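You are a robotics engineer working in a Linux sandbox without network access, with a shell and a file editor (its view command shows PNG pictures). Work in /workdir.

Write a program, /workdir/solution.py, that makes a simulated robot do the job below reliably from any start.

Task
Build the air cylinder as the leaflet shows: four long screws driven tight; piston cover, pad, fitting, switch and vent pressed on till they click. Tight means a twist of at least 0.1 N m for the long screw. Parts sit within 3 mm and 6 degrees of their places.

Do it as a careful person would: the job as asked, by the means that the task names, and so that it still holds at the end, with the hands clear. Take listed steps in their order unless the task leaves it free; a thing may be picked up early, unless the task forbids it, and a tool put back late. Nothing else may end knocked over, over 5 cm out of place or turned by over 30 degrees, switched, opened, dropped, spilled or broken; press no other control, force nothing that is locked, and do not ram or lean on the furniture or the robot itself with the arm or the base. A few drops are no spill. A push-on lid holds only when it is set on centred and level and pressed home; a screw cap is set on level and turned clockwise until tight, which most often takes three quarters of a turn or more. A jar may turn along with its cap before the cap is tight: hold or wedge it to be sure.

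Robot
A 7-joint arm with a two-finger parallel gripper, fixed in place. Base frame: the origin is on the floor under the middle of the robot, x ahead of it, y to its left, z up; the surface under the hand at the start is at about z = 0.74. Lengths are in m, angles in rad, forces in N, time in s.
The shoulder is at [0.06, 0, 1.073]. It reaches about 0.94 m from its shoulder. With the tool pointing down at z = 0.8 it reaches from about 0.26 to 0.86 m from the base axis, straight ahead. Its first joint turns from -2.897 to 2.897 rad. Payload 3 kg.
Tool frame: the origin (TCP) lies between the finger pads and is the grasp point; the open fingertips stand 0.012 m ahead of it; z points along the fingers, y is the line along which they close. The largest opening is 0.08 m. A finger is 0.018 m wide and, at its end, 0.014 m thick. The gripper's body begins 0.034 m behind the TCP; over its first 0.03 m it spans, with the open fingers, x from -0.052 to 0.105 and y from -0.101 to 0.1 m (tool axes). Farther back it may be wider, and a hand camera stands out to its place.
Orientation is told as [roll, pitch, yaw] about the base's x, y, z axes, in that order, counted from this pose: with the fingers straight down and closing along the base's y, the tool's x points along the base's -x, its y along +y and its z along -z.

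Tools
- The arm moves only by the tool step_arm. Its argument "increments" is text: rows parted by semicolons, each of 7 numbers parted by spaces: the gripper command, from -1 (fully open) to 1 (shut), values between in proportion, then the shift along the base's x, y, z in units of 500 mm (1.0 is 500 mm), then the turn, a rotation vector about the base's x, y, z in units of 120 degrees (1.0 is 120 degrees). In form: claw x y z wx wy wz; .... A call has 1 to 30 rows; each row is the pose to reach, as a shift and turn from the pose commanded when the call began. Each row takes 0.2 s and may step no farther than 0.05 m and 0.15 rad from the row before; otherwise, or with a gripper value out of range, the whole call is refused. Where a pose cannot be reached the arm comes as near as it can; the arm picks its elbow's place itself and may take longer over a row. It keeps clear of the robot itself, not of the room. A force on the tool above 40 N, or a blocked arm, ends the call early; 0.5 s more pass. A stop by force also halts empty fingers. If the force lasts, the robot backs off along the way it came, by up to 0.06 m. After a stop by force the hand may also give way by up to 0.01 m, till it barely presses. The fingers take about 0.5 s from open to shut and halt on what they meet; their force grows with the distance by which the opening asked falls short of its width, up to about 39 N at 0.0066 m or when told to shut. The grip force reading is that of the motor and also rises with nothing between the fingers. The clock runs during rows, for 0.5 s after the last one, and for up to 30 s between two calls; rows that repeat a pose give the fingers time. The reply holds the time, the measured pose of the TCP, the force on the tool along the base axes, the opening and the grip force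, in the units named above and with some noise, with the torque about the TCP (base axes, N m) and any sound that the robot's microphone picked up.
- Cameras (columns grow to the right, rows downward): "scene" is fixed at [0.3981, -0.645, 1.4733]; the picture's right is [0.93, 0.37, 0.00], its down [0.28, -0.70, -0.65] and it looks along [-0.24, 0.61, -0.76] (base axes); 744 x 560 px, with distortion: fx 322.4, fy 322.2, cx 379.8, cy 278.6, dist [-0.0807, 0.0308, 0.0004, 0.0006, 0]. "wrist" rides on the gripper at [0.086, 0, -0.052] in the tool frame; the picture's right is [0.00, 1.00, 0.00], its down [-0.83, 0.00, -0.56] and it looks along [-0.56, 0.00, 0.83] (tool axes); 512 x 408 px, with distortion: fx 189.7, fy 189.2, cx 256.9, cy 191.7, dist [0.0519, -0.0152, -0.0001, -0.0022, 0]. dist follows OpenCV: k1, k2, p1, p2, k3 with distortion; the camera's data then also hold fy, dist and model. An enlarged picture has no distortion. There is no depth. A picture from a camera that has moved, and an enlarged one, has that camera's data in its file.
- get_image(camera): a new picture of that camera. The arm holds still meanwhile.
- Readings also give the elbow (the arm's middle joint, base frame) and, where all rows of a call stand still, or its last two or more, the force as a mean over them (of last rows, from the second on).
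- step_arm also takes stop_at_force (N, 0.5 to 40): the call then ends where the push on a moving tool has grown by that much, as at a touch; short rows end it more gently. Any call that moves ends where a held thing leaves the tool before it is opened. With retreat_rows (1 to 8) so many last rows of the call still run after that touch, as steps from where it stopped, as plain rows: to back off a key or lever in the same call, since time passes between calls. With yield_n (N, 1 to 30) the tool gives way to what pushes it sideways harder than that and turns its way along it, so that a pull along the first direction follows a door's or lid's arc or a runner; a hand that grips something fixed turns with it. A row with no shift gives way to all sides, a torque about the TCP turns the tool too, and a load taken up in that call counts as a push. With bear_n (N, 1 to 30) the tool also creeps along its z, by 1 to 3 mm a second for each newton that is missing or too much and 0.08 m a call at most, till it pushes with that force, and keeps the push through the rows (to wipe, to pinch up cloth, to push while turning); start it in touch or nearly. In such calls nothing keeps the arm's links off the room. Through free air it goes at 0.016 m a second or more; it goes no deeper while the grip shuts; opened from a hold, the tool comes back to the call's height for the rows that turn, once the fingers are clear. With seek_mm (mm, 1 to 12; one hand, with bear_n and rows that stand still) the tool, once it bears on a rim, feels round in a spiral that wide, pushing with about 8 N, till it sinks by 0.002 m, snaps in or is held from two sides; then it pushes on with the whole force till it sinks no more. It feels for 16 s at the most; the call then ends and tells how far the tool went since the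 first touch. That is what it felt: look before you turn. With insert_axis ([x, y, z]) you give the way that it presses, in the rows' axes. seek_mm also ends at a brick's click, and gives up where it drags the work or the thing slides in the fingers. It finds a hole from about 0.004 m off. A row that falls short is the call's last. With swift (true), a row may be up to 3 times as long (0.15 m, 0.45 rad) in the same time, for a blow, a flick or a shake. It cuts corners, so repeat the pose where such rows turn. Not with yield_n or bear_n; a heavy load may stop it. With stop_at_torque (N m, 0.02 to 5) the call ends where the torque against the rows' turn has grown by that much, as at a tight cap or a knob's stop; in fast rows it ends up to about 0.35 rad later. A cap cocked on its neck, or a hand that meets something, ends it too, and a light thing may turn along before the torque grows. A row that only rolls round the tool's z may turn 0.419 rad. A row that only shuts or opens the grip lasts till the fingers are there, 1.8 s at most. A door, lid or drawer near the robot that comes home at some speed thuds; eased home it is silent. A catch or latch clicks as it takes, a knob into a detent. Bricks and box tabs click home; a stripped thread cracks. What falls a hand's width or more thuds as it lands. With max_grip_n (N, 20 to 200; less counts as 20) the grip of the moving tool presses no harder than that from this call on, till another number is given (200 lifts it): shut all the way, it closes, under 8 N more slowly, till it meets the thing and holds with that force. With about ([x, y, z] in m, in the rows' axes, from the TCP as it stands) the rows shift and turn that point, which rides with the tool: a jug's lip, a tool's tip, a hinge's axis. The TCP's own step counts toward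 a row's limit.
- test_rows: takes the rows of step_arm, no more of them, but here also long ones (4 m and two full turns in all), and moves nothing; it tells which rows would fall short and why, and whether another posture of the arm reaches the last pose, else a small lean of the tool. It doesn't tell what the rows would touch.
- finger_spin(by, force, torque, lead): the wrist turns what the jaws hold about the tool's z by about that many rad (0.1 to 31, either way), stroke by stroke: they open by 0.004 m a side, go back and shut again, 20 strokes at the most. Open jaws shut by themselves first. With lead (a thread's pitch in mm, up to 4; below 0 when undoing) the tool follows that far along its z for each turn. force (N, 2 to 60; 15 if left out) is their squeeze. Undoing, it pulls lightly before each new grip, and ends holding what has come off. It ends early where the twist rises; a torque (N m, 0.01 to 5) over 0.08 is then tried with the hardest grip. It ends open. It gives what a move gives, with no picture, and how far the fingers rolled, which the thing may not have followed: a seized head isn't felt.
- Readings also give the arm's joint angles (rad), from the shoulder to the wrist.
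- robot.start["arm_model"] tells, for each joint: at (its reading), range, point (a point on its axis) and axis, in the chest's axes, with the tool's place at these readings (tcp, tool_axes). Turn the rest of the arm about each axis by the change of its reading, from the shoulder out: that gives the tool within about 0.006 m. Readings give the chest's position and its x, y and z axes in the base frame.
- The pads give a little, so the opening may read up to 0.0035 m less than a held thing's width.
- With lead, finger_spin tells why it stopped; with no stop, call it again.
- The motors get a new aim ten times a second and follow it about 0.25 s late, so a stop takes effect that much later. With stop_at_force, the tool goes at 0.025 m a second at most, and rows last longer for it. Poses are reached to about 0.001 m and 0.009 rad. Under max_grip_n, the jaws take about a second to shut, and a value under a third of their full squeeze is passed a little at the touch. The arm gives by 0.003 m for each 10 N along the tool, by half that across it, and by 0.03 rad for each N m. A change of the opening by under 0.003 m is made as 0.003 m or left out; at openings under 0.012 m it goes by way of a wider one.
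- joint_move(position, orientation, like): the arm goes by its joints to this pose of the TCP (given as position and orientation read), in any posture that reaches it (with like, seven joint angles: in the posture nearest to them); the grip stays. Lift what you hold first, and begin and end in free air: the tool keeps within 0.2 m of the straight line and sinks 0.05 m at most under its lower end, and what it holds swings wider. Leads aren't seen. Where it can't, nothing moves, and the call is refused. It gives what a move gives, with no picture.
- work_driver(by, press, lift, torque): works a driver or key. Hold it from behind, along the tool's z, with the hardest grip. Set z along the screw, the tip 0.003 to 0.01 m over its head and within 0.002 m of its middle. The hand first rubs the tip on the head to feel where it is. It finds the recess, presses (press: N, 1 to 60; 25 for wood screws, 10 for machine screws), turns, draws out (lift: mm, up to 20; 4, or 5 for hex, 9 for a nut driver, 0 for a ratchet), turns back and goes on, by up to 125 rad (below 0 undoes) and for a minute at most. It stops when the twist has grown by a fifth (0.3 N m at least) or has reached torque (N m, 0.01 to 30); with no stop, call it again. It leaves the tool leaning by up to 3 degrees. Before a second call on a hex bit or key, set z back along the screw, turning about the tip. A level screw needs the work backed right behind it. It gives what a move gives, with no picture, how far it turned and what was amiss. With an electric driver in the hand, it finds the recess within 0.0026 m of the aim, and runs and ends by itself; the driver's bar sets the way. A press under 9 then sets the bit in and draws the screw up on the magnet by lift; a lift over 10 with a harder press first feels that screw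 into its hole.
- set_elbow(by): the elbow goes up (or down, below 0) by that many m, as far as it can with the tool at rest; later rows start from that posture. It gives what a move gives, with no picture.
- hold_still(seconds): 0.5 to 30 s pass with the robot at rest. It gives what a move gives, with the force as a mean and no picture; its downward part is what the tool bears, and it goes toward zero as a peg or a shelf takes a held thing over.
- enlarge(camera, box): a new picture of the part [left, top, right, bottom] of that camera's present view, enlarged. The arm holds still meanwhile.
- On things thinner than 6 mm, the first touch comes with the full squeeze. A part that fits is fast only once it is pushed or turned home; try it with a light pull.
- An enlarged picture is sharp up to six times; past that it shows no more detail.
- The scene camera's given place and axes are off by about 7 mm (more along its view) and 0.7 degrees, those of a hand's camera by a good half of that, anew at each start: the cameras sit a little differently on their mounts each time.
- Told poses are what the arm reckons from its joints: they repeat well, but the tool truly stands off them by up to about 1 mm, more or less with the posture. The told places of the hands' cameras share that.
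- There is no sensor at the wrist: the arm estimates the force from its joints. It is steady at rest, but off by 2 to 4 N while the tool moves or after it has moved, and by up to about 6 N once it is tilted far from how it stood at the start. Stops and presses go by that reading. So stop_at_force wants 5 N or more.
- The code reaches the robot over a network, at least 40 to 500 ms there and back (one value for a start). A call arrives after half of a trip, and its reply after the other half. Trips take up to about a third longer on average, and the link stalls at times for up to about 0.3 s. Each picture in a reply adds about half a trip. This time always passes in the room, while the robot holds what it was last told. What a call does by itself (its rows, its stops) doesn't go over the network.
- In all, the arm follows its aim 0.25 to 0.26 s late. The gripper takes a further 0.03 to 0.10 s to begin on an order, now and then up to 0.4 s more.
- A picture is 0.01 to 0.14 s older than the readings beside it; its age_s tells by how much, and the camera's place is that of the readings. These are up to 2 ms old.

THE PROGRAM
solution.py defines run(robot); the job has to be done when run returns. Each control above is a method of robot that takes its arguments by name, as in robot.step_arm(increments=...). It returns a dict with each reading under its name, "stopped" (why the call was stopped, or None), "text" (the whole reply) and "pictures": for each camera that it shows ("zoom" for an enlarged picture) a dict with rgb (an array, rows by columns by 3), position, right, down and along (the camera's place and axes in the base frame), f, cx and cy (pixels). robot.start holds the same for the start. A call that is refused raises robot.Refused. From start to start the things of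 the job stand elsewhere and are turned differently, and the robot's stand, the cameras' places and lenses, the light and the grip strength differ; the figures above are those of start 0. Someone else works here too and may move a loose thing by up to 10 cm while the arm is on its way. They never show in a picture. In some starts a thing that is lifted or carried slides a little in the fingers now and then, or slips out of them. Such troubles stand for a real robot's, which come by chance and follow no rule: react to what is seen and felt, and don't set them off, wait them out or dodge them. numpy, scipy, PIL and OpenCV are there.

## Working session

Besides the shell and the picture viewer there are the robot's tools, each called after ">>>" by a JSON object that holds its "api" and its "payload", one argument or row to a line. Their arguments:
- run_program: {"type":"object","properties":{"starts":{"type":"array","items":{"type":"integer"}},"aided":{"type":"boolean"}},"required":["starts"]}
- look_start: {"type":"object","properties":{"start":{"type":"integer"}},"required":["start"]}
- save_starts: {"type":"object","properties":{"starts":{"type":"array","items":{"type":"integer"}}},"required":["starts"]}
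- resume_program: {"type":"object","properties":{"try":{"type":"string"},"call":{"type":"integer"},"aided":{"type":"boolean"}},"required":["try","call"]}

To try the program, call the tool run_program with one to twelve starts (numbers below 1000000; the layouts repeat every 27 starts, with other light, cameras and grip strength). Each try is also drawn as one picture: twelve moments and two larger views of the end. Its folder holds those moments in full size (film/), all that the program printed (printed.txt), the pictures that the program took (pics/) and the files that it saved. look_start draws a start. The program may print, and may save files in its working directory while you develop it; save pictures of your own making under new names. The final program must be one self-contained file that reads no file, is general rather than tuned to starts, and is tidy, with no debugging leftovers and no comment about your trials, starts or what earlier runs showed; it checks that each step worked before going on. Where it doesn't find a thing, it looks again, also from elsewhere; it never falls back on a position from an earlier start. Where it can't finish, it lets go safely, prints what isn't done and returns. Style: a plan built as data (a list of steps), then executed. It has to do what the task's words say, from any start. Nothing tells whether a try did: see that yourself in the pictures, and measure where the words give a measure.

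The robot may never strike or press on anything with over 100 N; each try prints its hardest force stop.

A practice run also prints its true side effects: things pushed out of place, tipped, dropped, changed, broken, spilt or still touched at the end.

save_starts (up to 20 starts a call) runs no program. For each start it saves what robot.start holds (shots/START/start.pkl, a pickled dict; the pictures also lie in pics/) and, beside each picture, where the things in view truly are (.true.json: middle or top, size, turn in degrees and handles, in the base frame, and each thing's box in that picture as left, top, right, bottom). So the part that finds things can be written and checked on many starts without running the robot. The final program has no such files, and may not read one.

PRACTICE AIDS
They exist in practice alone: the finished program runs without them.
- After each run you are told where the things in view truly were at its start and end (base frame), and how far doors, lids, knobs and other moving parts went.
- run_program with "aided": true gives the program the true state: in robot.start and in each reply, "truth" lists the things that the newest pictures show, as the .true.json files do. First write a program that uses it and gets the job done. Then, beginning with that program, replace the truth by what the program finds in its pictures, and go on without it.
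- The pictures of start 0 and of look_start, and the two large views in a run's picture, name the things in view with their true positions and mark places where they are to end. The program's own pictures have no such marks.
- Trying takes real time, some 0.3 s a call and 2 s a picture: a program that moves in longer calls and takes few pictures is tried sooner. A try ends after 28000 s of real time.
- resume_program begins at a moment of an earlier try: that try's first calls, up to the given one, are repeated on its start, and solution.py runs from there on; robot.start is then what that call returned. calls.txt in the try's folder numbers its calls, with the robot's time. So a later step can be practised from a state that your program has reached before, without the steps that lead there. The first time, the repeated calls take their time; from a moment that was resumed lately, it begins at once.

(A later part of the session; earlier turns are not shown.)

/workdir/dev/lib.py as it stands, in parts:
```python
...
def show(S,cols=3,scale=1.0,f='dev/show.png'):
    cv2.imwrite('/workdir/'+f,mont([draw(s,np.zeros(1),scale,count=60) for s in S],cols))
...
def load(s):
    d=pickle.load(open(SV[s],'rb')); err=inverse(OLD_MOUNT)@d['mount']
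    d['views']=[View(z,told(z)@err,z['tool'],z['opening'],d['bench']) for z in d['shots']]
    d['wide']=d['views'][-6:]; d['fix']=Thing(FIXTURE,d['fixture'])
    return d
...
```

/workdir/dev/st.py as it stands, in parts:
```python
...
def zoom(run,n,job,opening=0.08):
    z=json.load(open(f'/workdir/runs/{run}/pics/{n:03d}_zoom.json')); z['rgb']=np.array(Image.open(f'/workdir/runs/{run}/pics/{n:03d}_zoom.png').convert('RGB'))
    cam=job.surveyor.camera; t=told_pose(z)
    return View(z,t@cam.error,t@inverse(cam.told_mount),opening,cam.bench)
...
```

```bash
cd /workdir; grep -v 'STATE' runs/044_start278/log.txt | cut -c1-170 | awk '/put the barrel|plan barrel/{f=1} f' | head -40; for s in 268 275; do echo == $s; grep -B6 -A6 'stopped=.*40\|stopped=.*force' runs/044_start$s/log.txt | grep -v 'changed' | cut -c1-170 | tail -30;  grep -n 'above 40\|40 N' runs/044_start$s/replies.txt | cut -c1-200; done
```

```text
 335.9 plan barrel cost=[0.04 1.37] fall=25.71 tilt=[10.00 9.99]
 339.3   confirm wiper score=0.42 shift=[0.12 -0.17 0.01]
 339.3   confirm barrel score=0.50 shift=[0.04 0.32 -0.06]
 341.6   confirm barrel score=0.51 shift=[-0.02 0.11 -0.24] #41
 346.7 grip barrel short=0.60 opening=46.70 width=48.00
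 348.6    step_arm: stopped=stopped in row 7: the held thing left the tool; the commande F=[0.30 1.30 -0.20] 
 348.6 TROUBLE the barrel has gone astray 
 351.4   found barrel score=0.47 at=[650.62 502.88 764.14]
 351.4 rehearsed barrel cost=NONE
 356.9   confirm wiper score=0.45 shift=[6.43 -2.60 -0.09] #42
 356.9   confirm barrel score=0.53 shift=[-0.61 -0.36 0.21] #43
 356.9 TROUBLE the hand cannot get at the barrel 
 356.9 rehearsed barrel cost=NONE
 360.6   confirm wiper score=0.47 shift=[-0.01 -0.41 -0.13] #44
 360.6   confirm barrel score=0.53 shift=[-0.24 -0.37 0.10] #45
 360.6 TROUBLE the hand cannot get at the barrel 
 360.6 rehearsed barrel cost=NONE
 365.0   confirm wiper score=0.46 shift=[0.10 0.20 -0.22] #46
 365.0   confirm barrel score=0.53 shift=[0.09 0.16 -0.16] #47
 365.0 TROUBLE the hand cannot get at the barrel 
 365.0 rehearsed barrel cost=NONE
 369.2   confirm wiper score=0.46 shift=[-0.05 0.01 -0.07] #48
 369.2   confirm barrel score=0.52 shift=[0.09 0.07 0.08] #49
 369.2 TROUBLE the hand cannot get at the barrel 
 369.2 rehearsed barrel cost=NONE
 373.6   confirm wiper score=0.46 shift=[0.10 0.10 0.08] #50
 373.6   confirm barrel score=0.55 shift=[-0.06 0.04 0.29] #51
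 373.6 TROUBLE the hand cannot get at the barrel 
 373.6 rehearsed barrel cost=NONE
 377.8   confirm wiper score=0.47 shift=[0.15 -0.18 -0.19] #52
 377.8   confirm barrel score=0.54 shift=[0.15 -0.22 -0.21] #53
 377.8 TROUBLE the hand cannot get at the barrel 
 377.8 rehearsed barrel cost=NONE
 381.3   confirm wiper score=0.46 shift=[-0.28 0.09 0.15] #54
 381.3   confirm barrel score=0.53 shift=[-0.33 0.12 0.20] #55
 381.3 TROUBLE the hand cannot get at the barrel 
 381.3 rehearsed barrel cost=NONE
 385.0   confirm wiper score=0.47 shift=[0.29 -0.13 0.04] #56
 385.0   confirm barrel score=0.53 shift=[0.28 -0.08 0.01] #57
 385.0 TROUBLE the hand cannot get at the barrel 
== 268
 718.2   confirm pad score=0.46 shift=[0.06 0.02 0.05] #92
 722.5 grip pad short=0.60 opening=33.80 width=36.00
 727.8   holds fits=[0.57 0.55 0.57 0.60 0.54 0.56]
 727.8 aim support=0.60 moved=[-2.80 -0.19 2.40] turned=1.35 shift=[0.16 0.34 0.10] #93
 729.7   holds fits=[0.55 0.61 0.59 0.53 0.53 0.48]
 729.7 aim support=0.61 moved=[-2.81 -0.20 2.38] turned=1.36 shift=[0.34 0.50 0.21] #94
 733.7 lowered short=-0.18 fall=4.88 force=[1.70 0.60 2.10]
 736.2 locate pad score=0.64 off=[0.06 0.32 0.32] lean=0.13 yaw=0.00 shift=[0.04 0.27 -0.09] #95
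 736.2 == STATE 29 call 480 real 2181: press the pad on till it clicks
 741.3 touch height=0.90 fall=0.00 force=[0.30 0.00 2.90]
 742.1 pressing z=214.20 force=[-0.50 -1.00 8.60]
 743.0 pressing z=214.10 force=[-1.10 -1.80 13.40]
 743.8 pressing z=214.00 force=[-2.00 -1.60 18.80]
 744.6 pressing z=214.10 force=[-3.30 -2.70 24.10]
 745.5    step_arm: stopped=None F=[-4.40 -3.90 28.60] heard=snap
 745.5 pressing z=213.00 force=[-4.40 -3.90 28.60]
 746.9 == STATE 30 call 489 real 2226: put the vent in its place
 746.9 rehearsed vent cost=[0.83 1.97]
 746.9 plan vent cost=[0.83 1.97] fall=0.00 tilt=[42.60 -50.00]
 752.5   confirm vent score=0.48 shift=[0.35 -0.31 -0.00]
 755.2   confirm vent score=0.40 shift=[0.02 0.41 -0.23] #96
--
 769.2 aim support=0.64 moved=[-0.57 -0.12 -0.44] turned=0.21 shift=[-1.36 0.62 0.04] #97
 771.9   holds fits=[0.60 0.58 0.57 0.52 0.51 0.50]
 771.9 aim support=0.60 moved=[-0.62 -0.20 -0.38] turned=0.28 shift=[-1.69 0.67 0.44] #98
 775.4 lowered short=1.42 fall=0.00 force=[4.70 -1.10 0.40]
 778.0 locate vent score=0.41 off=[-0.53 -0.24 1.00] lean=1.22 yaw=0.00 shift=[-0.95 0.69 0.06] #99
 778.0 == STATE 31 call 507 real 2297: press the vent on till it clicks
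 787.4 touch height=0.71 fall=0.00 force=[0.90 0.20 -0.30]
 789.0 == STATE 32 call 512 real 2316: end
3409:stops so far: 1, the hardest at 40 N
3410:stopped in row 8: the force on the tool passed its limit at 40 N (the readings are from after the stop); the commanded pose is now the measured one
3426:stops so far: 1, the hardest at 40 N
3440:stops so far: 1, the hardest at 40 N
3454:stops so far: 1, the hardest at 40 N
3468:stops so far: 1, the hardest at 40 N
3483:stops so far: 1, the hardest at 40 N
3497:stops so far: 1, the hardest at 40 N
3510:stops so far: 1, the hardest at 40 N
3526:stops so far: 1, the hardest at 40 N
3542:stops so far: 1, the hardest at 40 N
3559:stops so far: 1, the hardest at 40 N
3574:stops so far: 1, the hardest at 40 N
3588:stops so far: 1, the hardest at 40 N
3602:stops so far: 1, the hardest at 40 N
3616:stops so far: 1, the hardest at 40 N
3631:stops so far: 1, the hardest at 40 N
3645:stops so far: 1, the hardest at 40 N
3658:stops so far: 1, the hardest at 40 N
3672:stops so far: 1, the hardest at 40 N
3688:stops so far: 1, the hardest at 40 N
3704:stops so far: 1, the hardest at 40 N
3721:stops so far: 1, the hardest at 40 N
3736:stops so far: 1, the hardest at 40 N
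3750:stops so far: 1, the hardest at 40 N
3765:stops so far: 1, the hardest at 40 N
3779:stops so far: 1, the hardest at 40 N
3792:stops so far: 1, the hardest at 40 N
3808:stops so far: 1, the hardest at 40 N
3824:stops so far: 1, the hardest at 40 N
3838:stops so far: 1, the hardest at 40 N
3855:stops so far: 1, the hardest at 40 N
3870:stops so far: 1, the hardest at 40 N
3884:stops so far: 1, the hardest at 40 N
3899:stops so far: 1, the hardest at 40 N
3913:stops so far: 1, the hardest at 40 N
3926:stops so far: 1, the hardest at 40 N
3940:stops so far: 1, the hardest at 40 N
3956:stops so far: 1, the hardest at 40 N
3972:stops so far: 1, the hardest at 40 N
3986:stops so far: 1, the hardest at 40 N
4001:stops so far: 1, the hardest at 40 N
4015:stops so far: 1, the hardest at 40 N
4030:stops so far: 1, the hardest at 40 N
4046:stops so far: 1, the hardest at 40 N
4062:stops so far: 1, the hardest at 40 N
4076:stops so far: 1, the hardest at 40 N
4091:stops so far: 1, the hardest at 40 N
4105:stops so far: 1, the hardest at 40 N
4118:stops so far: 1, the hardest at 40 N
4134:stops so far: 1, the hardest at 40 N
4150:stops so far: 1, the hardest at 40 N
4164:stops so far: 1, the hardest at 40 N
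4179:stops so far: 1, the hardest at 40 N
4193:stops so far: 1, the hardest at 40 N
4209:stops so far: 1, the hardest at 40 N
4222:stops so far: 1, the hardest at 40 N
4236:stops so far: 1, the hardest at 40 N
4252:stops so far: 1, the hardest at 40 N
4268:stops so far: 1, the hardest at 40 N
4282:stops so far: 1, the hardest at 40 N
4297:stops so far: 1, the hardest at 40 N
4311:stops so far: 1, the hardest at 40 N
4325:stops so far: 1, the hardest at 40 N
4338:stops so far: 1, the hardest at 40 N
4352:stops so far: 1, the hardest at 40 N
4368:stops so far: 1, the hardest at 40 N
4384:stops so far: 1, the hardest at 40 N
4398:stops so far: 1, the hardest at 40 N
4413:stops so far: 1, the hardest at 40 N
4428:stops so far: 1, the hardest at 40 N
4443:stops so far: 1, the hardest at 40 N
4457:stops so far: 1, the hardest at 40 N
4472:stops so far: 1, the hardest at 40 N
4488:stops so far: 1, the hardest at 40 N
4504:stops so far: 1, the hardest at 40 N
4518:stops so far: 1, the hardest at 40 N
4533:stops so far: 1, the hardest at 40 N
4547:stops so far: 1, the hardest at 40 N
4561:stops so far: 1, the hardest at 40 N
4576:stops so far: 1, the hardest at 40 N
4590:stops so far: 1, the hardest at 40 N
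4608:stops so far: 1, the hardest at 40 N
4621:stops so far: 1, the hardest at 40 N
4635:stops so far: 1, the hardest at 40 N
4649:stops so far: 1, the hardest at 40 N
4664:stops so far: 1, the hardest at 40 N
4677:stops so far: 1, the hardest at 40 N
4694:stops so far: 1, the hardest at 40 N
4708:stops so far: 1, the hardest at 40 N
4723:stops so far: 1, the hardest at 40 N
4736:stops so far: 1, the hardest at 40 N
4753:stops so far: 1, the hardest at 40 N
4767:stops so far: 1, the hardest at 40 N
4782:stops so far: 1, the hardest at 40 N
4795:stops so far: 1, the hardest at 40 N
4811:stops so far: 1, the hardest at 40 N
4827:stops so far: 1, the hardest at 40 N
4841:stops so far: 1, the hardest at 40 N
4856:stops so far: 1, the hardest at 40 N
4870:stops so far: 1, the hardest at 40 N
4883:stops so far: 1, the hardest at 40 N
4899:stops so far: 1, the hardest at 40 N
4915:stops so far: 1, the hardest at 40 N
4929:stops so far: 1, the hardest at 40 N
4944:stops so far: 1, the hardest at 40 N
4959:stops so far: 1, the hardest at 40 N
4973:stops so far: 1, the hardest at 40 N
4988:stops so far: 1, the hardest at 40 N
5002:stops so far: 1, the hardest at 40 N
5016:stops so far: 1, the hardest at 40 N
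5031:stops so far: 1, the hardest at 40 N
5045:stops so far: 1, the hardest at 40 N
5059:stops so far: 1, the hardest at 40 N
5073:stops so far: 1, the hardest at 40 N
5088:stops so far: 1, the hardest at 40 N
5102:stops so far: 1, the hardest at 40 N
5115:stops so far: 1, the hardest at 40 N
5131:stops so far: 1, the hardest at 40 N
5147:stops so far: 1, the hardest at 40 N
5161:stops so far: 1, the hardest at 40 N
5176:stops so far: 1, the hardest at 40 N
5190:stops so far: 1, the hardest at 40 N
5203:stops so far: 1, the hardest at 40 N
5217:stops so far: 1, the hardest at 40 N
5233:stops so far: 1, the hardest at 40 N
5249:stops so far: 1, the hardest at 40 N
5263:stops so far: 1, the hardest at 40 N
5278:stops so far: 1, the hardest at 40 N
5292:stops so far: 1, the hardest at 40 N
5308:stops so far: 1, the hardest at 40 N
5321:stops so far: 1, the hardest at 40 N
5335:stops so far: 1, the hardest at 40 N
5350:stops so far: 1, the hardest at 40 N
5365:stops so far: 1, the hardest at 40 N
5379:stops so far: 1, the hardest at 40 N
== 275
 918.3   confirm pad score=0.42 shift=[-0.12 0.32 0.00]
 920.8   confirm pad score=0.39 shift=[0.56 -0.38 -0.06] #92
 925.6 grip pad short=-0.07 opening=33.90 width=36.00
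 933.6   holds fits=[0.58 0.56 0.50 0.58 0.55 0.55]
 933.6 aim support=0.58 moved=[-3.29 -0.07 3.42] turned=0.16 shift=[0.73 0.37 0.41] #93
 935.9   holds fits=[0.57 0.61 0.59 0.56 0.54 0.50]
 935.9 aim support=0.61 moved=[-3.20 -0.11 3.36] turned=0.19 shift=[0.34 0.28 0.56] #94
 940.9 lowered short=8.17 fall=1.65 force=[-0.50 -2.20 2.00]
 945.8    step_arm: stopped=stopped in row 8: it sank and bears again, or is held from t F=[-0.40 -0.10 1.80] the tool went since the first touch=[0.0016, 0.0014, -0.0099
 945.8 felt short=-1.33 aside=[3.19 -0.33 -1.33] force=[-0.40 -0.10 1.80]
 948.6 locate pad score=0.60 off=[0.23 0.15 0.48] lean=0.10 yaw=0.00 shift=[0.39 0.16 0.50] #95
 948.6 == STATE 29 call 572 real 2777: press the pad on till it clicks
 954.1 touch height=1.40 fall=0.00 force=[-1.40 0.00 2.70]
 955.1 pressing z=214.40 force=[-1.00 -0.40 7.30]
 956.1 pressing z=214.30 force=[-2.80 0.70 13.10]
 957.1 pressing z=214.20 force=[-3.60 -0.90 20.00]
 958.0    step_arm: stopped=None F=[-4.30 -0.20 23.10] heard=snap
 958.0 pressing z=213.20 force=[-4.30 -0.20 23.10]
--
 969.8   confirm vent score=0.34 shift=[-0.15 -0.07 0.42] #96
 975.0 grip vent short=-0.31 opening=14.80 width=16.00
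 984.2   holds fits=[0.54 0.52 0.51 0.46 0.44 0.44]
 984.2 aim support=0.54 moved=[-0.52 0.01 -0.06] turned=0.08 shift=[-1.64 -1.14 0.40] #97
 987.7   holds fits=[0.51 0.52 0.50 0.46 0.42 0.42]
 987.7 aim support=0.52 moved=[-0.93 -0.04 0.36] turned=0.22 shift=[-0.91 -0.40 1.25] #98
 993.3 lowered short=0.07 fall=1.06 force=[1.90 2.60 1.30]
 996.4 locate vent score=0.42 off=[-0.08 0.11 1.30] lean=0.15 yaw=0.00 shift=[-1.70 -1.28 0.17] #99
 996.4 == STATE 31 call 599 real 2890: press the vent on till it clicks
1007.1 touch height=1.30 fall=0.00 force=[-2.00 1.30 0.20]
1008.6 == STATE 32 call 604 real 2906: end
773:stops so far: 1, the hardest at 40 N
774:stopped in row 4: the force on the tool passed its limit at 40 N (the readings are from after the stop); the commanded pose is now the measured one
788:stops so far: 1, the hardest at 40 N
804:stops so far: 1, the hardest at 40 N
820:stops so far: 1, the hardest at 40 N
836:stops so far: 1, the hardest at 40 N
850:stops so far: 1, the hardest at 40 N
864:stops so far: 1, the hardest at 40 N
879:stops so far: 1, the hardest at 40 N
893:stops so far: 1, the hardest at 40 N
907:stops so far: 1, the hardest at 40 N
921:stops so far: 1, the hardest at 40 N
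935:stops so far: 1, the hardest at 40 N
949:stops so far: 1, the hardest at 40 N
965:stops so far: 1, the hardest at 40 N
978:stops so far: 1, the hardest at 40 N
994:stops so far: 1, the hardest at 40 N
1010:stops so far: 1, the hardest at 40 N
1024:stops so far: 1, the hardest at 40 N
1038:stops so far: 1, the hardest at 40 N
1053:stops so far: 1, the hardest at 40 N
1067:stops so far: 1, the hardest at 40 N
1081:stops so far: 1, the hardest at 40 N
1095:stops so far: 1, the hardest at 40 N
1109:stops so far: 1, the hardest at 40 N
1123:stops so far: 1, the hardest at 40 N
1139:stops so far: 1, the hardest at 40 N
1152:stops so far: 1, the hardest at 40 N
1165:stops so far: 1, the hardest at 40 N
1179:stops so far: 1, the hardest at 40 N
1195:stops so far: 1, the hardest at 40 N
1211:stops so far: 1, the hardest at 40 N
1225:stops so far: 1, the hardest at 40 N
1240:stops so far: 1, the hardest at 40 N
1254:stops so far: 1, the hardest at 40 N
1267:stops so far: 1, the hardest at 40 N
1281:stops so far: 1, the hardest at 40 N
1297:stops so far: 1, the hardest at 40 N
1313:stops so far: 1, the hardest at 40 N
1327:stops so far: 1, the hardest at 40 N
1342:stops so far: 1, the hardest at 40 N
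1356:stops so far: 1, the hardest at 40 N
1372:stops so far: 1, the hardest at 40 N
1385:stops so far: 1, the hardest at 40 N
1401:stops so far: 1, the hardest at 40 N
1417:stops so far: 1, the hardest at 40 N
1431:stops so far: 1, the hardest at 40 N
1446:stops so far: 1, the hardest at 40 N
1460:stops so far: 1, the hardest at 40 N
1474:stops so far: 1, the hardest at 40 N
1487:stops so far: 1, the hardest at 40 N
1501:stops so far: 1, the hardest at 40 N
1517:stops so far: 1, the hardest at 40 N
1530:stops so far: 1, the hardest at 40 N
1544:stops so far: 1, the hardest at 40 N
1560:stops so far: 1, the hardest at 40 N
1576:stops so far: 1, the hardest at 40 N
1590:stops so far: 1, the hardest at 40 N
1605:stops so far: 1, the hardest at 40 N
1619:stops so far: 1, the hardest at 40 N
1635:stops so far: 1, the hardest at 40 N
1648:stops so far: 1, the hardest at 40 N
1662:stops so far: 1, the hardest at 40 N
1676:stops so far: 1, the hardest at 40 N
1691:stops so far: 1, the hardest at 40 N
1705:stops so far: 1, the hardest at 40 N
1719:stops so far: 1, the hardest at 40 N
1734:stops so far: 1, the hardest at 40 N
1748:stops so far: 1, the hardest at 40 N
1762:stops so far: 1, the hardest at 40 N
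1775:stops so far: 1, the hardest at 40 N
1791:stops so far: 1, the hardest at 40 N
1807:stops so far: 1, the hardest at 40 N
1821:stops so far: 1, the hardest at 40 N
1836:stops so far: 1, the hardest at 40 N
1850:stops so far: 1, the hardest at 40 N
1863:stops so far: 1, the hardest at 40 N
1877:stops so far: 1, the hardest at 40 N
1893:stops so far: 1, the hardest at 40 N
1909:stops so far: 1, the hardest at 40 N
1923:stops so far: 1, the hardest at 40 N
1938:stops so far: 1, the hardest at 40 N
1952:stops so far: 1, the hardest at 40 N
1968:stops so far: 1, the hardest at 40 N
1981:stops so far: 1, the hardest at 40 N
1995:stops so far: 1, the hardest at 40 N
2009:stops so far: 1, the hardest at 40 N
2024:stops so far: 1, the hardest at 40 N
2038:stops so far: 1, the hardest at 40 N
2053:stops so far: 1, the hardest at 40 N
2067:stops so far: 1, the hardest at 40 N
2081:stops so far: 1, the hardest at 40 N
2094:stops so far: 1, the hardest at 40 N
2110:stops so far: 1, the hardest at 40 N
2126:stops so far: 1, the hardest at 40 N
2140:stops so far: 1, the hardest at 40 N
2155:stops so far: 1, the hardest at 40 N
2169:stops so far: 1, the hardest at 40 N
2183:stops so far: 1, the hardest at 40 N
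2196:stops so far: 1, the hardest at 40 N
2210:stops so far: 1, the hardest at 40 N
2226:stops so far: 1, the hardest at 40 N
2242:stops so far: 1, the hardest at 40 N
2256:stops so far: 1, the hardest at 40 N
2271:stops so far: 1, the hardest at 40 N
2285:stops so far: 1, the hardest at 40 N
2301:stops so far: 1, the hardest at 40 N
2314:stops so far: 1, the hardest at 40 N
2328:stops so far: 1, the hardest at 40 N
2344:stops so far: 1, the hardest at 40 N
2360:stops so far: 1, the hardest at 40 N
2374:stops so far: 1, the hardest at 40 N
2389:stops so far: 1, the hardest at 40 N
2403:stops so far: 1, the hardest at 40 N
2416:stops so far: 1, the hardest at 40 N
2432:stops so far: 1, the hardest at 40 N
2448:stops so far: 1, the hardest at 40 N
2462:stops so far: 1, the hardest at 40 N
2477:stops so far: 1, the hardest at 40 N
2491:stops so far: 1, the hardest at 40 N
2506:stops so far: 1, the hardest at 40 N
2522:stops so far: 1, the hardest at 40 N
2538:stops so far: 1, the hardest at 40 N
2552:stops so far: 1, the hardest at 40 N
2567:stops so far: 1, the hardest at 40 N
2581:stops so far: 1, the hardest at 40 N
2594:stops so far: 1, the hardest at 40 N
2610:stops so far: 1, the hardest at 40 N
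2626:stops so far: 1, the hardest at 40 N
2640:stops so far: 1, the hardest at 40 N
2656:stops so far: 1, the hardest at 40 N
2670:stops so far: 1, the hardest at 40 N
2685:stops so far: 1, the hardest at 40 N
2701:stops so far: 1, the hardest at 40 N
2717:stops so far: 1, the hardest at 40 N
2731:stops so far: 1, the hardest at 40 N
2746:stops so far: 1, the hardest at 40 N
2760:stops so far: 1, the hardest at 40 N
2773:stops so far: 1, the hardest at 40 N
2789:stops so far: 1, the hardest at 40 N
2805:stops so far: 1, the hardest at 40 N
2819:stops so far: 1, the hardest at 40 N
2835:stops so far: 1, the hardest at 40 N
2849:stops so far: 1, the hardest at 40 N
2864:stops so far: 1, the hardest at 40 N
2880:stops so far: 1, the hardest at 40 N
2896:stops so far: 1, the hardest at 40 N
2910:stops so far: 1, the hardest at 40 N
2925:stops so far: 1, the hardest at 40 N
2939:stops so far: 1, the hardest at 40 N
2952:stops so far: 1, the hardest at 40 N
2968:stops so far: 1, the hardest at 40 N
2984:stops so far: 1, the hardest at 40 N
2998:stops so far: 1, the hardest at 40 N
3013:stops so far: 1, the hardest at 40 N
3027:stops so far: 1, the hardest at 40 N
3042:stops so far: 1, the hardest at 40 N
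3056:stops so far: 1, the hardest at 40 N
3070:stops so far: 1, the hardest at 40 N
3085:stops so far: 1, the hardest at 40 N
3099:stops so far: 1, the hardest at 40 N
3114:stops so far: 1, the hardest at 40 N
3128:stops so far: 1, the hardest at 40 N
3142:stops so far: 1, the hardest at 40 N
3155:stops so far: 1, the hardest at 40 N
3171:stops so far: 1, the hardest at 40 N
3187:stops so far: 1, the hardest at 40 N
3201:stops so far: 1, the hardest at 40 N
3216:stops so far: 1, the hardest at 40 N
3230:stops so far: 1, the hardest at 40 N
3243:stops so far: 1, the hardest at 40 N
3259:stops so far: 1, the hardest at 40 N
3275:stops so far: 1, the hardest at 40 N
3289:stops so far: 1, the hardest at 40 N
3304:stops so far: 1, the hardest at 40 N
3318:stops so far: 1, the hardest at 40 N
3333:stops so far: 1, the hardest at 40 N
3349:stops so far: 1, the hardest at 40 N
3365:stops so far: 1, the hardest at 40 N
3379:stops so far: 1, the hardest at 40 N
3394:stops so far: 1, the hardest at 40 N
3408:stops so far: 1, the hardest at 40 N
3421:stops so far: 1, the hardest at 40 N
3437:stops so far: 1, the hardest at 40 N
3453:stops so far: 1, the hardest at 40 N
3467:stops so far: 1, the hardest at 40 N
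3482:stops so far: 1, the hardest at 40 N
3496:stops so far: 1, the hardest at 40 N
3511:stops so far: 1, the hardest at 40 N
3527:stops so far: 1, the hardest at 40 N
3543:stops so far: 1, the hardest at 40 N
3557:stops so far: 1, the hardest at 40 N
3572:stops so far: 1, the hardest at 40 N
3586:stops so far: 1, the hardest at 40 N
3599:stops so far: 1, the hardest at 40 N
3615:stops so far: 1, the hardest at 40 N
3631:stops so far: 1, the hardest at 40 N
3645:stops so far: 1, the hardest at 40 N
3660:stops so far: 1, the hardest at 40 N
3674:stops so far: 1, the hardest at 40 N
3689:stops so far: 1, the hardest at 40 N
3705:stops so far: 1, the hardest at 40 N
3721:stops so far: 1, the hardest at 40 N
3735:stops so far: 1, the hardest at 40 N
3750:stops so far: 1, the hardest at 40 N
3764:stops so far: 1, the hardest at 40 N
3778:stops so far: 1, the hardest at 40 N
3791:stops so far: 1, the hardest at 40 N
3805:stops so far: 1, the hardest at 40 N
3821:stops so far: 1, the hardest at 40 N
3837:stops so far: 1, the hardest at 40 N
3851:stops so far: 1, the hardest at 40 N
3866:stops so far: 1, the hardest at 40 N
3880:stops so far: 1, the hardest at 40 N
3895:stops so far: 1, the hardest at 40 N
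3911:stops so far: 1, the hardest at 40 N
3927:stops so far: 1, the hardest at 40 N
3941:stops so far: 1, the hardest at 40 N
3956:stops so far: 1, the hardest at 40 N
3970:stops so far: 1, the hardest at 40 N
3984:stops so far: 1, the hardest at 40 N
3997:stops so far: 1, the hardest at 40 N
4011:stops so far: 1, the hardest at 40 N
4027:stops so far: 1, the hardest at 40 N
4043:stops so far: 1, the hardest at 40 N
4057:stops so far: 1, the hardest at 40 N
4072:stops so far: 1, the hardest at 40 N
4086:stops so far: 1, the hardest at 40 N
4101:stops so far: 1, the hardest at 40 N
4117:stops so far: 1, the hardest at 40 N
4133:stops so far: 1, the hardest at 40 N
4147:stops so far: 1, the hardest at 40 N
4162:stops so far: 1, the hardest at 40 N
4176:stops so far: 1, the hardest at 40 N
4190:stops so far: 1, the hardest at 40 N
4203:stops so far: 1, the hardest at 40 N
4217:stops so far: 1, the hardest at 40 N
4233:stops so far: 1, the hardest at 40 N
4249:stops so far: 1, the hardest at 40 N
4263:stops so far: 1, the hardest at 40 N
4278:stops so far: 1, the hardest at 40 N
4292:stops so far: 1, the hardest at 40 N
4307:stops so far: 1, the hardest at 40 N
4323:stops so far: 1, the hardest at 40 N
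4339:stops so far: 1, the hardest at 40 N
4353:stops so far: 1, the hardest at 40 N
4368:stops so far: 1, the hardest at 40 N
4382:stops so far: 1, the hardest at 40 N
4395:stops so far: 1, the hardest at 40 N
4409:stops so far: 1, the hardest at 40 N
4425:stops so far: 1, the hardest at 40 N
4441:stops so far: 1, the hardest at 40 N
4455:stops so far: 1, the hardest at 40 N
4470:stops so far: 1, the hardest at 40 N
4484:stops so far: 1, the hardest at 40 N
4499:stops so far: 1, the hardest at 40 N
4515:stops so far: 1, the hardest at 40 N
4531:stops so far: 1, the hardest at 40 N
4545:stops so far: 1, the hardest at 40 N
4560:stops so far: 1, the hardest at 40 N
4574:stops so far: 1, the hardest at 40 N
4587:stops so far: 1, the hardest at 40 N
4601:stops so far: 1, the hardest at 40 N
4617:stops so far: 1, the hardest at 40 N
4633:stops so far: 1, the hardest at 40 N
4647:stops so far: 1, the hardest at 40 N
4662:stops so far: 1, the hardest at 40 N
4676:stops so far: 1, the hardest at 40 N
4691:stops so far: 1, the hardest at 40 N
4707:stops so far: 1, the hardest at 40 N
4723:stops so far: 1, the hardest at 40 N
4737:stops so far: 1, the hardest at 40 N
4752:stops so far: 1, the hardest at 40 N
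4767:stops so far: 1, the hardest at 40 N
4780:stops so far: 1, the hardest at 40 N
4796:stops so far: 1, the hardest at 40 N
4812:stops so far: 1, the hardest at 40 N
4826:stops so far: 1, the hardest at 40 N
4842:stops so far: 1, the hardest at 40 N
4858:stops so far: 1, the hardest at 40 N
4874:stops so far: 1, the hardest at 40 N
4888:stops so far: 1, the hardest at 40 N
4902:stops so far: 1, the hardest at 40 N
4916:stops so far: 1, the hardest at 40 N
4931:stops so far: 1, the hardest at 40 N
4945:stops so far: 1, the hardest at 40 N
4958:stops so far: 1, the hardest at 40 N
4974:stops so far: 1, the hardest at 40 N
4990:stops so far: 1, the hardest at 40 N
5004:stops so far: 1, the hardest at 40 N
5021:stops so far: 1, the hardest at 40 N
5036:stops so far: 1, the hardest at 40 N
5050:stops so far: 1, the hardest at 40 N
5064:stops so far: 1, the hardest at 40 N
5079:stops so far: 1, the hardest at 40 N
5093:stops so far: 1, the hardest at 40 N
5106:stops so far: 1, the hardest at 40 N
5120:stops so far: 1, the hardest at 40 N
5136:stops so far: 1, the hardest at 40 N
5152:stops so far: 1, the hardest at 40 N
5169:stops so far: 1, the hardest at 40 N
5184:stops so far: 1, the hardest at 40 N
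5198:stops so far: 1, the hardest at 40 N
5213:stops so far: 1, the hardest at 40 N
5227:stops so far: 1, the hardest at 40 N
5242:stops so far: 1, the hardest at 40 N
5256:stops so far: 1, the hardest at 40 N
5269:stops so far: 1, the hardest at 40 N
5285:stops so far: 1, the hardest at 40 N
5301:stops so far: 1, the hardest at 40 N
5318:stops so far: 1, the hardest at 40 N
5333:stops so far: 1, the hardest at 40 N
5347:stops so far: 1, the hardest at 40 N
5361:stops so far: 1, the hardest at 40 N
5376:stops so far: 1, the hardest at 40 N
5390:stops so far: 1, the hardest at 40 N
5403:stops so far: 1, the hardest at 40 N
5417:stops so far: 1, the hardest at 40 N
5433:stops so far: 1, the hardest at 40 N
5449:stops so far: 1, the hardest at 40 N
5463:stops so far: 1, the hardest at 40 N
5478:stops so far: 1, the hardest at 40 N
5492:stops so far: 1, the hardest at 40 N
5507:stops so far: 1, the hardest at 40 N
5523:stops so far: 1, the hardest at 40 N
5539:stops so far: 1, the hardest at 40 N
5553:stops so far: 1, the hardest at 40 N
5568:stops so far: 1, the hardest at 40 N
5582:stops so far: 1, the hardest at 40 N
5595:stops so far: 1, the hardest at 40 N
5611:stops so far: 1, the hardest at 40 N
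5627:stops so far: 1, the hardest at 40 N
5642:stops so far: 1, the hardest at 40 N
5656:stops so far: 1, the hardest at 40 N
5671:stops so far: 1, the hardest at 40 N
5687:stops so far: 1, the hardest at 40 N
5703:stops so far: 1, the hardest at 40 N
5717:stops so far: 1, the hardest at 40 N
5732:stops so far: 1, the hardest at 40 N
5746:stops so far: 1, the hardest at 40 N
5759:stops so far: 1, the hardest at 40 N
5775:stops so far: 1, the hardest at 40 N
5791:stops so far: 1, the hardest at 40 N
5805:stops so far: 1, the hardest at 40 N
5820:stops so far: 1, the hardest at 40 N
5835:stops so far: 1, the hardest at 40 N
5849:stops so far: 1, the hardest at 40 N
5865:stops so far: 1, the hardest at 40 N
5878:stops so far: 1, the hardest at 40 N
5892:stops so far: 1, the hardest at 40 N
5908:stops so far: 1, the hardest at 40 N
5924:stops so far: 1, the hardest at 40 N
5938:stops so far: 1, the hardest at 40 N
5952:stops so far: 1, the hardest at 40 N
5967:stops so far: 1, the hardest at 40 N
5981:stops so far: 1, the hardest at 40 N
5995:stops so far: 1, the hardest at 40 N
6009:stops so far: 1, the hardest at 40 N
6023:stops so far: 1, the hardest at 40 N
6037:stops so far: 1, the hardest at 40 N
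6053:stops so far: 1, the hardest at 40 N
6066:stops so far: 1, the hardest at 40 N
6082:stops so far: 1, the hardest at 40 N
6098:stops so far: 1, the hardest at 40 N
6112:stops so far: 1, the hardest at 40 N
6127:stops so far: 1, the hardest at 40 N
6141:stops so far: 1, the hardest at 40 N
6155:stops so far: 1, the hardest at 40 N
6168:stops so far: 1, the hardest at 40 N
6182:stops so far: 1, the hardest at 40 N
6198:stops so far: 1, the hardest at 40 N
6214:stops so far: 1, the hardest at 40 N
6228:stops so far: 1, the hardest at 40 N
6243:stops so far: 1, the hardest at 40 N
6260:stops so far: 1, the hardest at 40 N
6276:stops so far: 1, the hardest at 40 N
6290:stops so far: 1, the hardest at 40 N
6305:stops so far: 1, the hardest at 40 N
6319:stops so far: 1, the hardest at 40 N
6333:stops so far: 1, the hardest at 40 N
6348:stops so far: 1, the hardest at 40 N
6362:stops so far: 1, the hardest at 40 N
6376:stops so far: 1, the hardest at 40 N
6391:stops so far: 1, the hardest at 40 N
6405:stops so far: 1, the hardest at 40 N
6418:stops so far: 1, the hardest at 40 N
6434:stops so far: 1, the hardest at 40 N
6450:stops so far: 1, the hardest at 40 N
6464:stops so far: 1, the hardest at 40 N
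6479:stops so far: 1, the hardest at 40 N
6493:stops so far: 1, the hardest at 40 N
6506:stops so far: 1, the hardest at 40 N
6520:stops so far: 1, the hardest at 40 N
6536:stops so far: 1, the hardest at 40 N
6552:stops so far: 1, the hardest at 40 N
6566:stops so far: 1, the hardest at 40 N
6581:stops so far: 1, the hardest at 40 N
6596:stops so far: 1, the hardest at 40 N
6610:stops so far: 1, the hardest at 40 N
6626:stops so far: 1, the hardest at 40 N
6639:stops so far: 1, the hardest at 40 N
6653:stops so far: 1, the hardest at 40 N
6668:stops so far: 1, the hardest at 40 N
6683:stops so far: 1, the hardest at 40 N
6697:stops so far: 1, the hardest at 40 N
```

```bash
cd /workdir; sed -n '3400,3403p' runs/044_start268/replies.txt | cut -c1-120; grep -B14 -m1 'passed its limit' runs/044_start275/replies.txt | grep '^---\|clock' ; grep -B3 -A2 'passed its limit' runs/044_start268/log.txt runs/044_start275/log.txt | cut -c1-150; cat dev/st.py | head -30; ls runs/044_start269/pics | head -40 | tr '\n' ' '; python3 - <<'E'
import glob,cv2,numpy as np,pickle
fs=sorted(glob.glob('/workdir/runs/044_start269/pics/*zoom.png'))
sel=fs[:12]
ims=[]
for f in sel:
    im=cv2.resize(cv2.imread(f),(400,319)); cv2.putText(im,f.split('/')[-1],(4,16),0,0.55,(0,255,255),1); ims.append(im)
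cv2.imwrite('/workdir/dev/show.png',np.vstack([np.hstack(ims[i:i+4]) for i in range(0,len(ims),4)]))
for r in sorted(glob.glob('/workdir/runs/044*/state01.pkl')):
    d=pickle.load(open(r,'rb')); e=d['error']
    print(r[-24:-12], (e[:3,3]*1e3).round(1), (cv2.Rodrigues(e[:3,:3])[0].ravel()*57.3).round(2), (d['offset']*1e3).round(1), (d['told_mount'][:3,3]*1e3).round(1), (d['things'][0][1][:3,3]*1e3).round(1))
E
```

```text
moment: [0.05, -0.2, 0.02]
gripper_width: 0.0418
grip_force: 40.5
joint angles: [0.756, 0.065, 0.098, 1.913, -0.019, 1.173, 0.066]
--- 78 step_arm stop_at_force=20
clock: 149.7
runs/044_start268/log.txt- 524.5 aim support=0.59 moved=[0.23 0.03 -0.16] turned=0.17 shift=[-0.13 -0.19 -0.08] #66
runs/044_start268/log.txt- 527.6   holds fits=[0.56 0.54 0.53 0.51 0.48 0.48]
runs/044_start268/log.txt- 527.6 aim support=0.56 moved=[0.29 0.08 -0.31] turned=0.13 shift=[-0.31 0.14 -0.09] #67
runs/044_start268/log.txt: 540.5    step_arm: stopped=stopped in row 8: the force on the tool passed its limit at  F=[0.90 0.40 -2.60] the tool went s
runs/044_start268/log.txt- 542.7    step_arm: stopped=None F=[-0.20 0.40 13.90] heard=click
runs/044_start268/log.txt- 542.7 draw out twist=0.49 force=[-0.20 0.40 13.90] z=1099.30
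--
runs/044_start275/log.txt- 139.2   confirm pad score=0.39 shift=[-0.24 -0.17 0.01] #4
runs/044_start275/log.txt- 144.3    step_arm: stopped=stopped in row 5: the force on the tool changed by as much a F=[-0.70 -2.20 2.70] 
runs/044_start275/log.txt- 148.2 bearing force=[0.60 -2.20 6.40]
runs/044_start275/log.txt: 149.7    step_arm: stopped=stopped in row 4: the force on the tool passed its limit at  F=[0.00 -4.40 4.40] 
runs/044_start275/log.txt- 149.7 dragged pad height=-0.87 push=6.90 force=[0.00 -4.40 4.40] went=[-9.60 -7.00 0.40]
runs/044_start275/log.txt- 151.3   confirm pad score=0.42 shift=[7.71 6.39 0.01]
"""offline loader of saved states, and a top-down plot"""
from lib import *
def state(run,n):
    d=pickle.load(open(f'/workdir/runs/{run}/state{n:02d}.pkl','rb'))
    class R: start=d['start']; Refused=Exception
    job=Job(R()); sv=job.surveyor; cam=sv.camera
    job.things+=[Thing(ALLK[k],p) for k,p in d['things']]; sv.built.extend(job.things[i] for i in d['built']); sv.fixture=sv.built[0]; sv.outline=d['outline']
    cam.told_mount,cam.error,cam.bench=d['told_mount'],d['error'],d['bench']
    return job
def plot(job,centre=None,span=0.7,extra=(),f='/workdir/dev/show.png'):
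    F=job.surveyor.fixture.pose; B=inverse(F); c=np.array([0,.08,0]) if centre is None else apply(B,centre)
    W=1200; s=W/(2*span); H=700; im=np.full((H,W,3),255,np.uint8)
    px=lambda P:np.c_[W/2+(apply(B,P)[:,0]-c[0])*s,H/2-(apply(B,P)[:,1]-c[1])*s].astype(int)
    pts=np.vstack([t.skin for t in job.things]+list(extra)); o=np.argsort(pts[:,2]); pts=pts[o]
    col=cv2.applyColorMap(np.clip((pts[:,2]-BENCH_Z)/0.12*255,0,255).astype(np.uint8)[:,None],cv2.COLORMAP_JET)[:,0]
    for p,k in zip(px(pts),col): cv2.circle(im,tuple(p),max(1,int(s*0.002)),tuple(map(int,k)),-1)
    for t in job.things: cv2.putText(im,t.kind.name,tuple(px(t.centre[None])[0]),0,.45,(0,0,0),1)
    cv2.polylines(im,[px(np.c_[job.surveyor.outline,np.full(len(job.surveyor.outline),BENCH_Z)])],True,(0,0,0))
    cv2.circle(im,tuple(px(job.arm.chain.shoulder[None])[0]),8,(0,0,255),-1)
    for r in (.3,.75,.85): cv2.circle(im,tuple(px(job.arm.chain.shoulder[None])[0]),int(r*s),(150,150,255),1)
    cv2.imwrite(f,im)
import json
from PIL import Image
def zoom(run,n,job,opening=0.08):
    z=json.load(open(f'/workdir/runs/{run}/pics/{n:03d}_zoom.json')); z['rgb']=np.array(Image.open(f'/workdir/runs/{run}/pics/{n:03d}_zoom.png').convert('RGB'))
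    cam=job.surveyor.camera; t=told_pose(z)
    return View(z,t@cam.error,t@inverse(cam.told_mount),opening,cam.bench)
def zooms(run): return sorted(int(os.path.basename(f)[:3]) for f in glob.glob(f'/workdir/runs/{run}/pics/*_zoom.png'))
import os
000_scene.json 000_scene.png 000_wrist.json 000_wrist.png 002_zoom.json 002_zoom.png 005_zoom.json 005_zoom.png 007_zoom.json 007_zoom.png 010_zoom.json 010_zoom.png 012_zoom.json 012_zoom.png 015_zoom.json 015_zoom.png 017_zoom.json 017_zoom.png 019_zoom.json 019_zoom.png 022_zoom.json 022_zoom.png 024_zoom.json 024_zoom.png 027_zoom.json 027_zoom.png 029_zoom.json 029_zoom.png 032_zoom.json 032_zoom.png 034_zoom.json 034_zoom.png 037_zoom.json 037_zoom.png 039_zoom.json 039_zoom.png 042_zoom.json 042_zoom.png 044_zoom.json 044_zoom.png 044_start267 [ 1.  -2.1  1.2] [0.14 0.16 0.44] [-0.5 -0.8  0. ] [ 86.3  -0.1 -52.1] [399.8 428.6 739.5]
044_start268 [0.4 0.1 0.3] [-0.07  0.14 -0.04] [1.  0.4 0. ] [ 86.4   0.1 -52.1] [469.2 426.8 739.5]
044_start269 [-15.3  -4.7   4.7] [-0.17  2.4   0.89] [-0.3 -0.7  0. ] [ 86.2   0.  -52.3] [139.4 585.4 741.7]
044_start270 [-1.8 -2.3  2.9] [-0.21 -0.28 -0.19] [ 0.4 -0.6  0. ] [ 86.3   0.  -52.1] [610.5 287.  739.4]
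044_start271 [-0.6  1.   4.4] [ 0.46  0.13 -0.23] [-1.   0.3  0. ] [ 86.3  -0.2 -52.2] [400.6 498.9 740.3]
044_start272 [3.  2.4 6.5] [-0.18 -0.04  0.07] [ 0.8 -0.8  0. ] [ 86.4   0.1 -51.9] [540.2 357.5 739.9]
044_start273 [ 0.3  0.3 -3.5] [-0.07  0.15 -0.08] [-0.2  1.1  0. ] [ 86.2   0.1 -52. ] [647.8 179.2 739.9]
044_start274 [ 0.6 -4.1 -3.2] [ 0.2   0.3  -0.29] [ 0.5 -0.3  0. ] [ 86.5  -0.1 -52.2] [470.4 356.6 740.4]
044_start275 [ 1.3  3.2 -5.3] [-0.29  0.27 -0.08] [0.7 0.3 0. ] [ 86.4   0.2 -52.1] [539.7 216.4 739.2]
044_start276 [ 1.4  1.1 -7.9] [ 0.13  0.01 -0.24] [ 0.6 -0.3  0. ] [ 86.3   0.2 -52. ] [278.7 586.6 740. ]
044_start277 [-1.3  3.8  1.2] [-0.17 -0.13 -0.11] [ 0.2 -0.7  0. ] [ 86.5   0.1 -52. ] [ 634.2 -179.3  739.7]
044_start278 [4.2 0.7 7.8] [ 0.59 -0.03 -0.08] [ 0.7 -0.1  0. ] [ 86.4   0.3 -52.2] [469.6 428.6 740.4]
```

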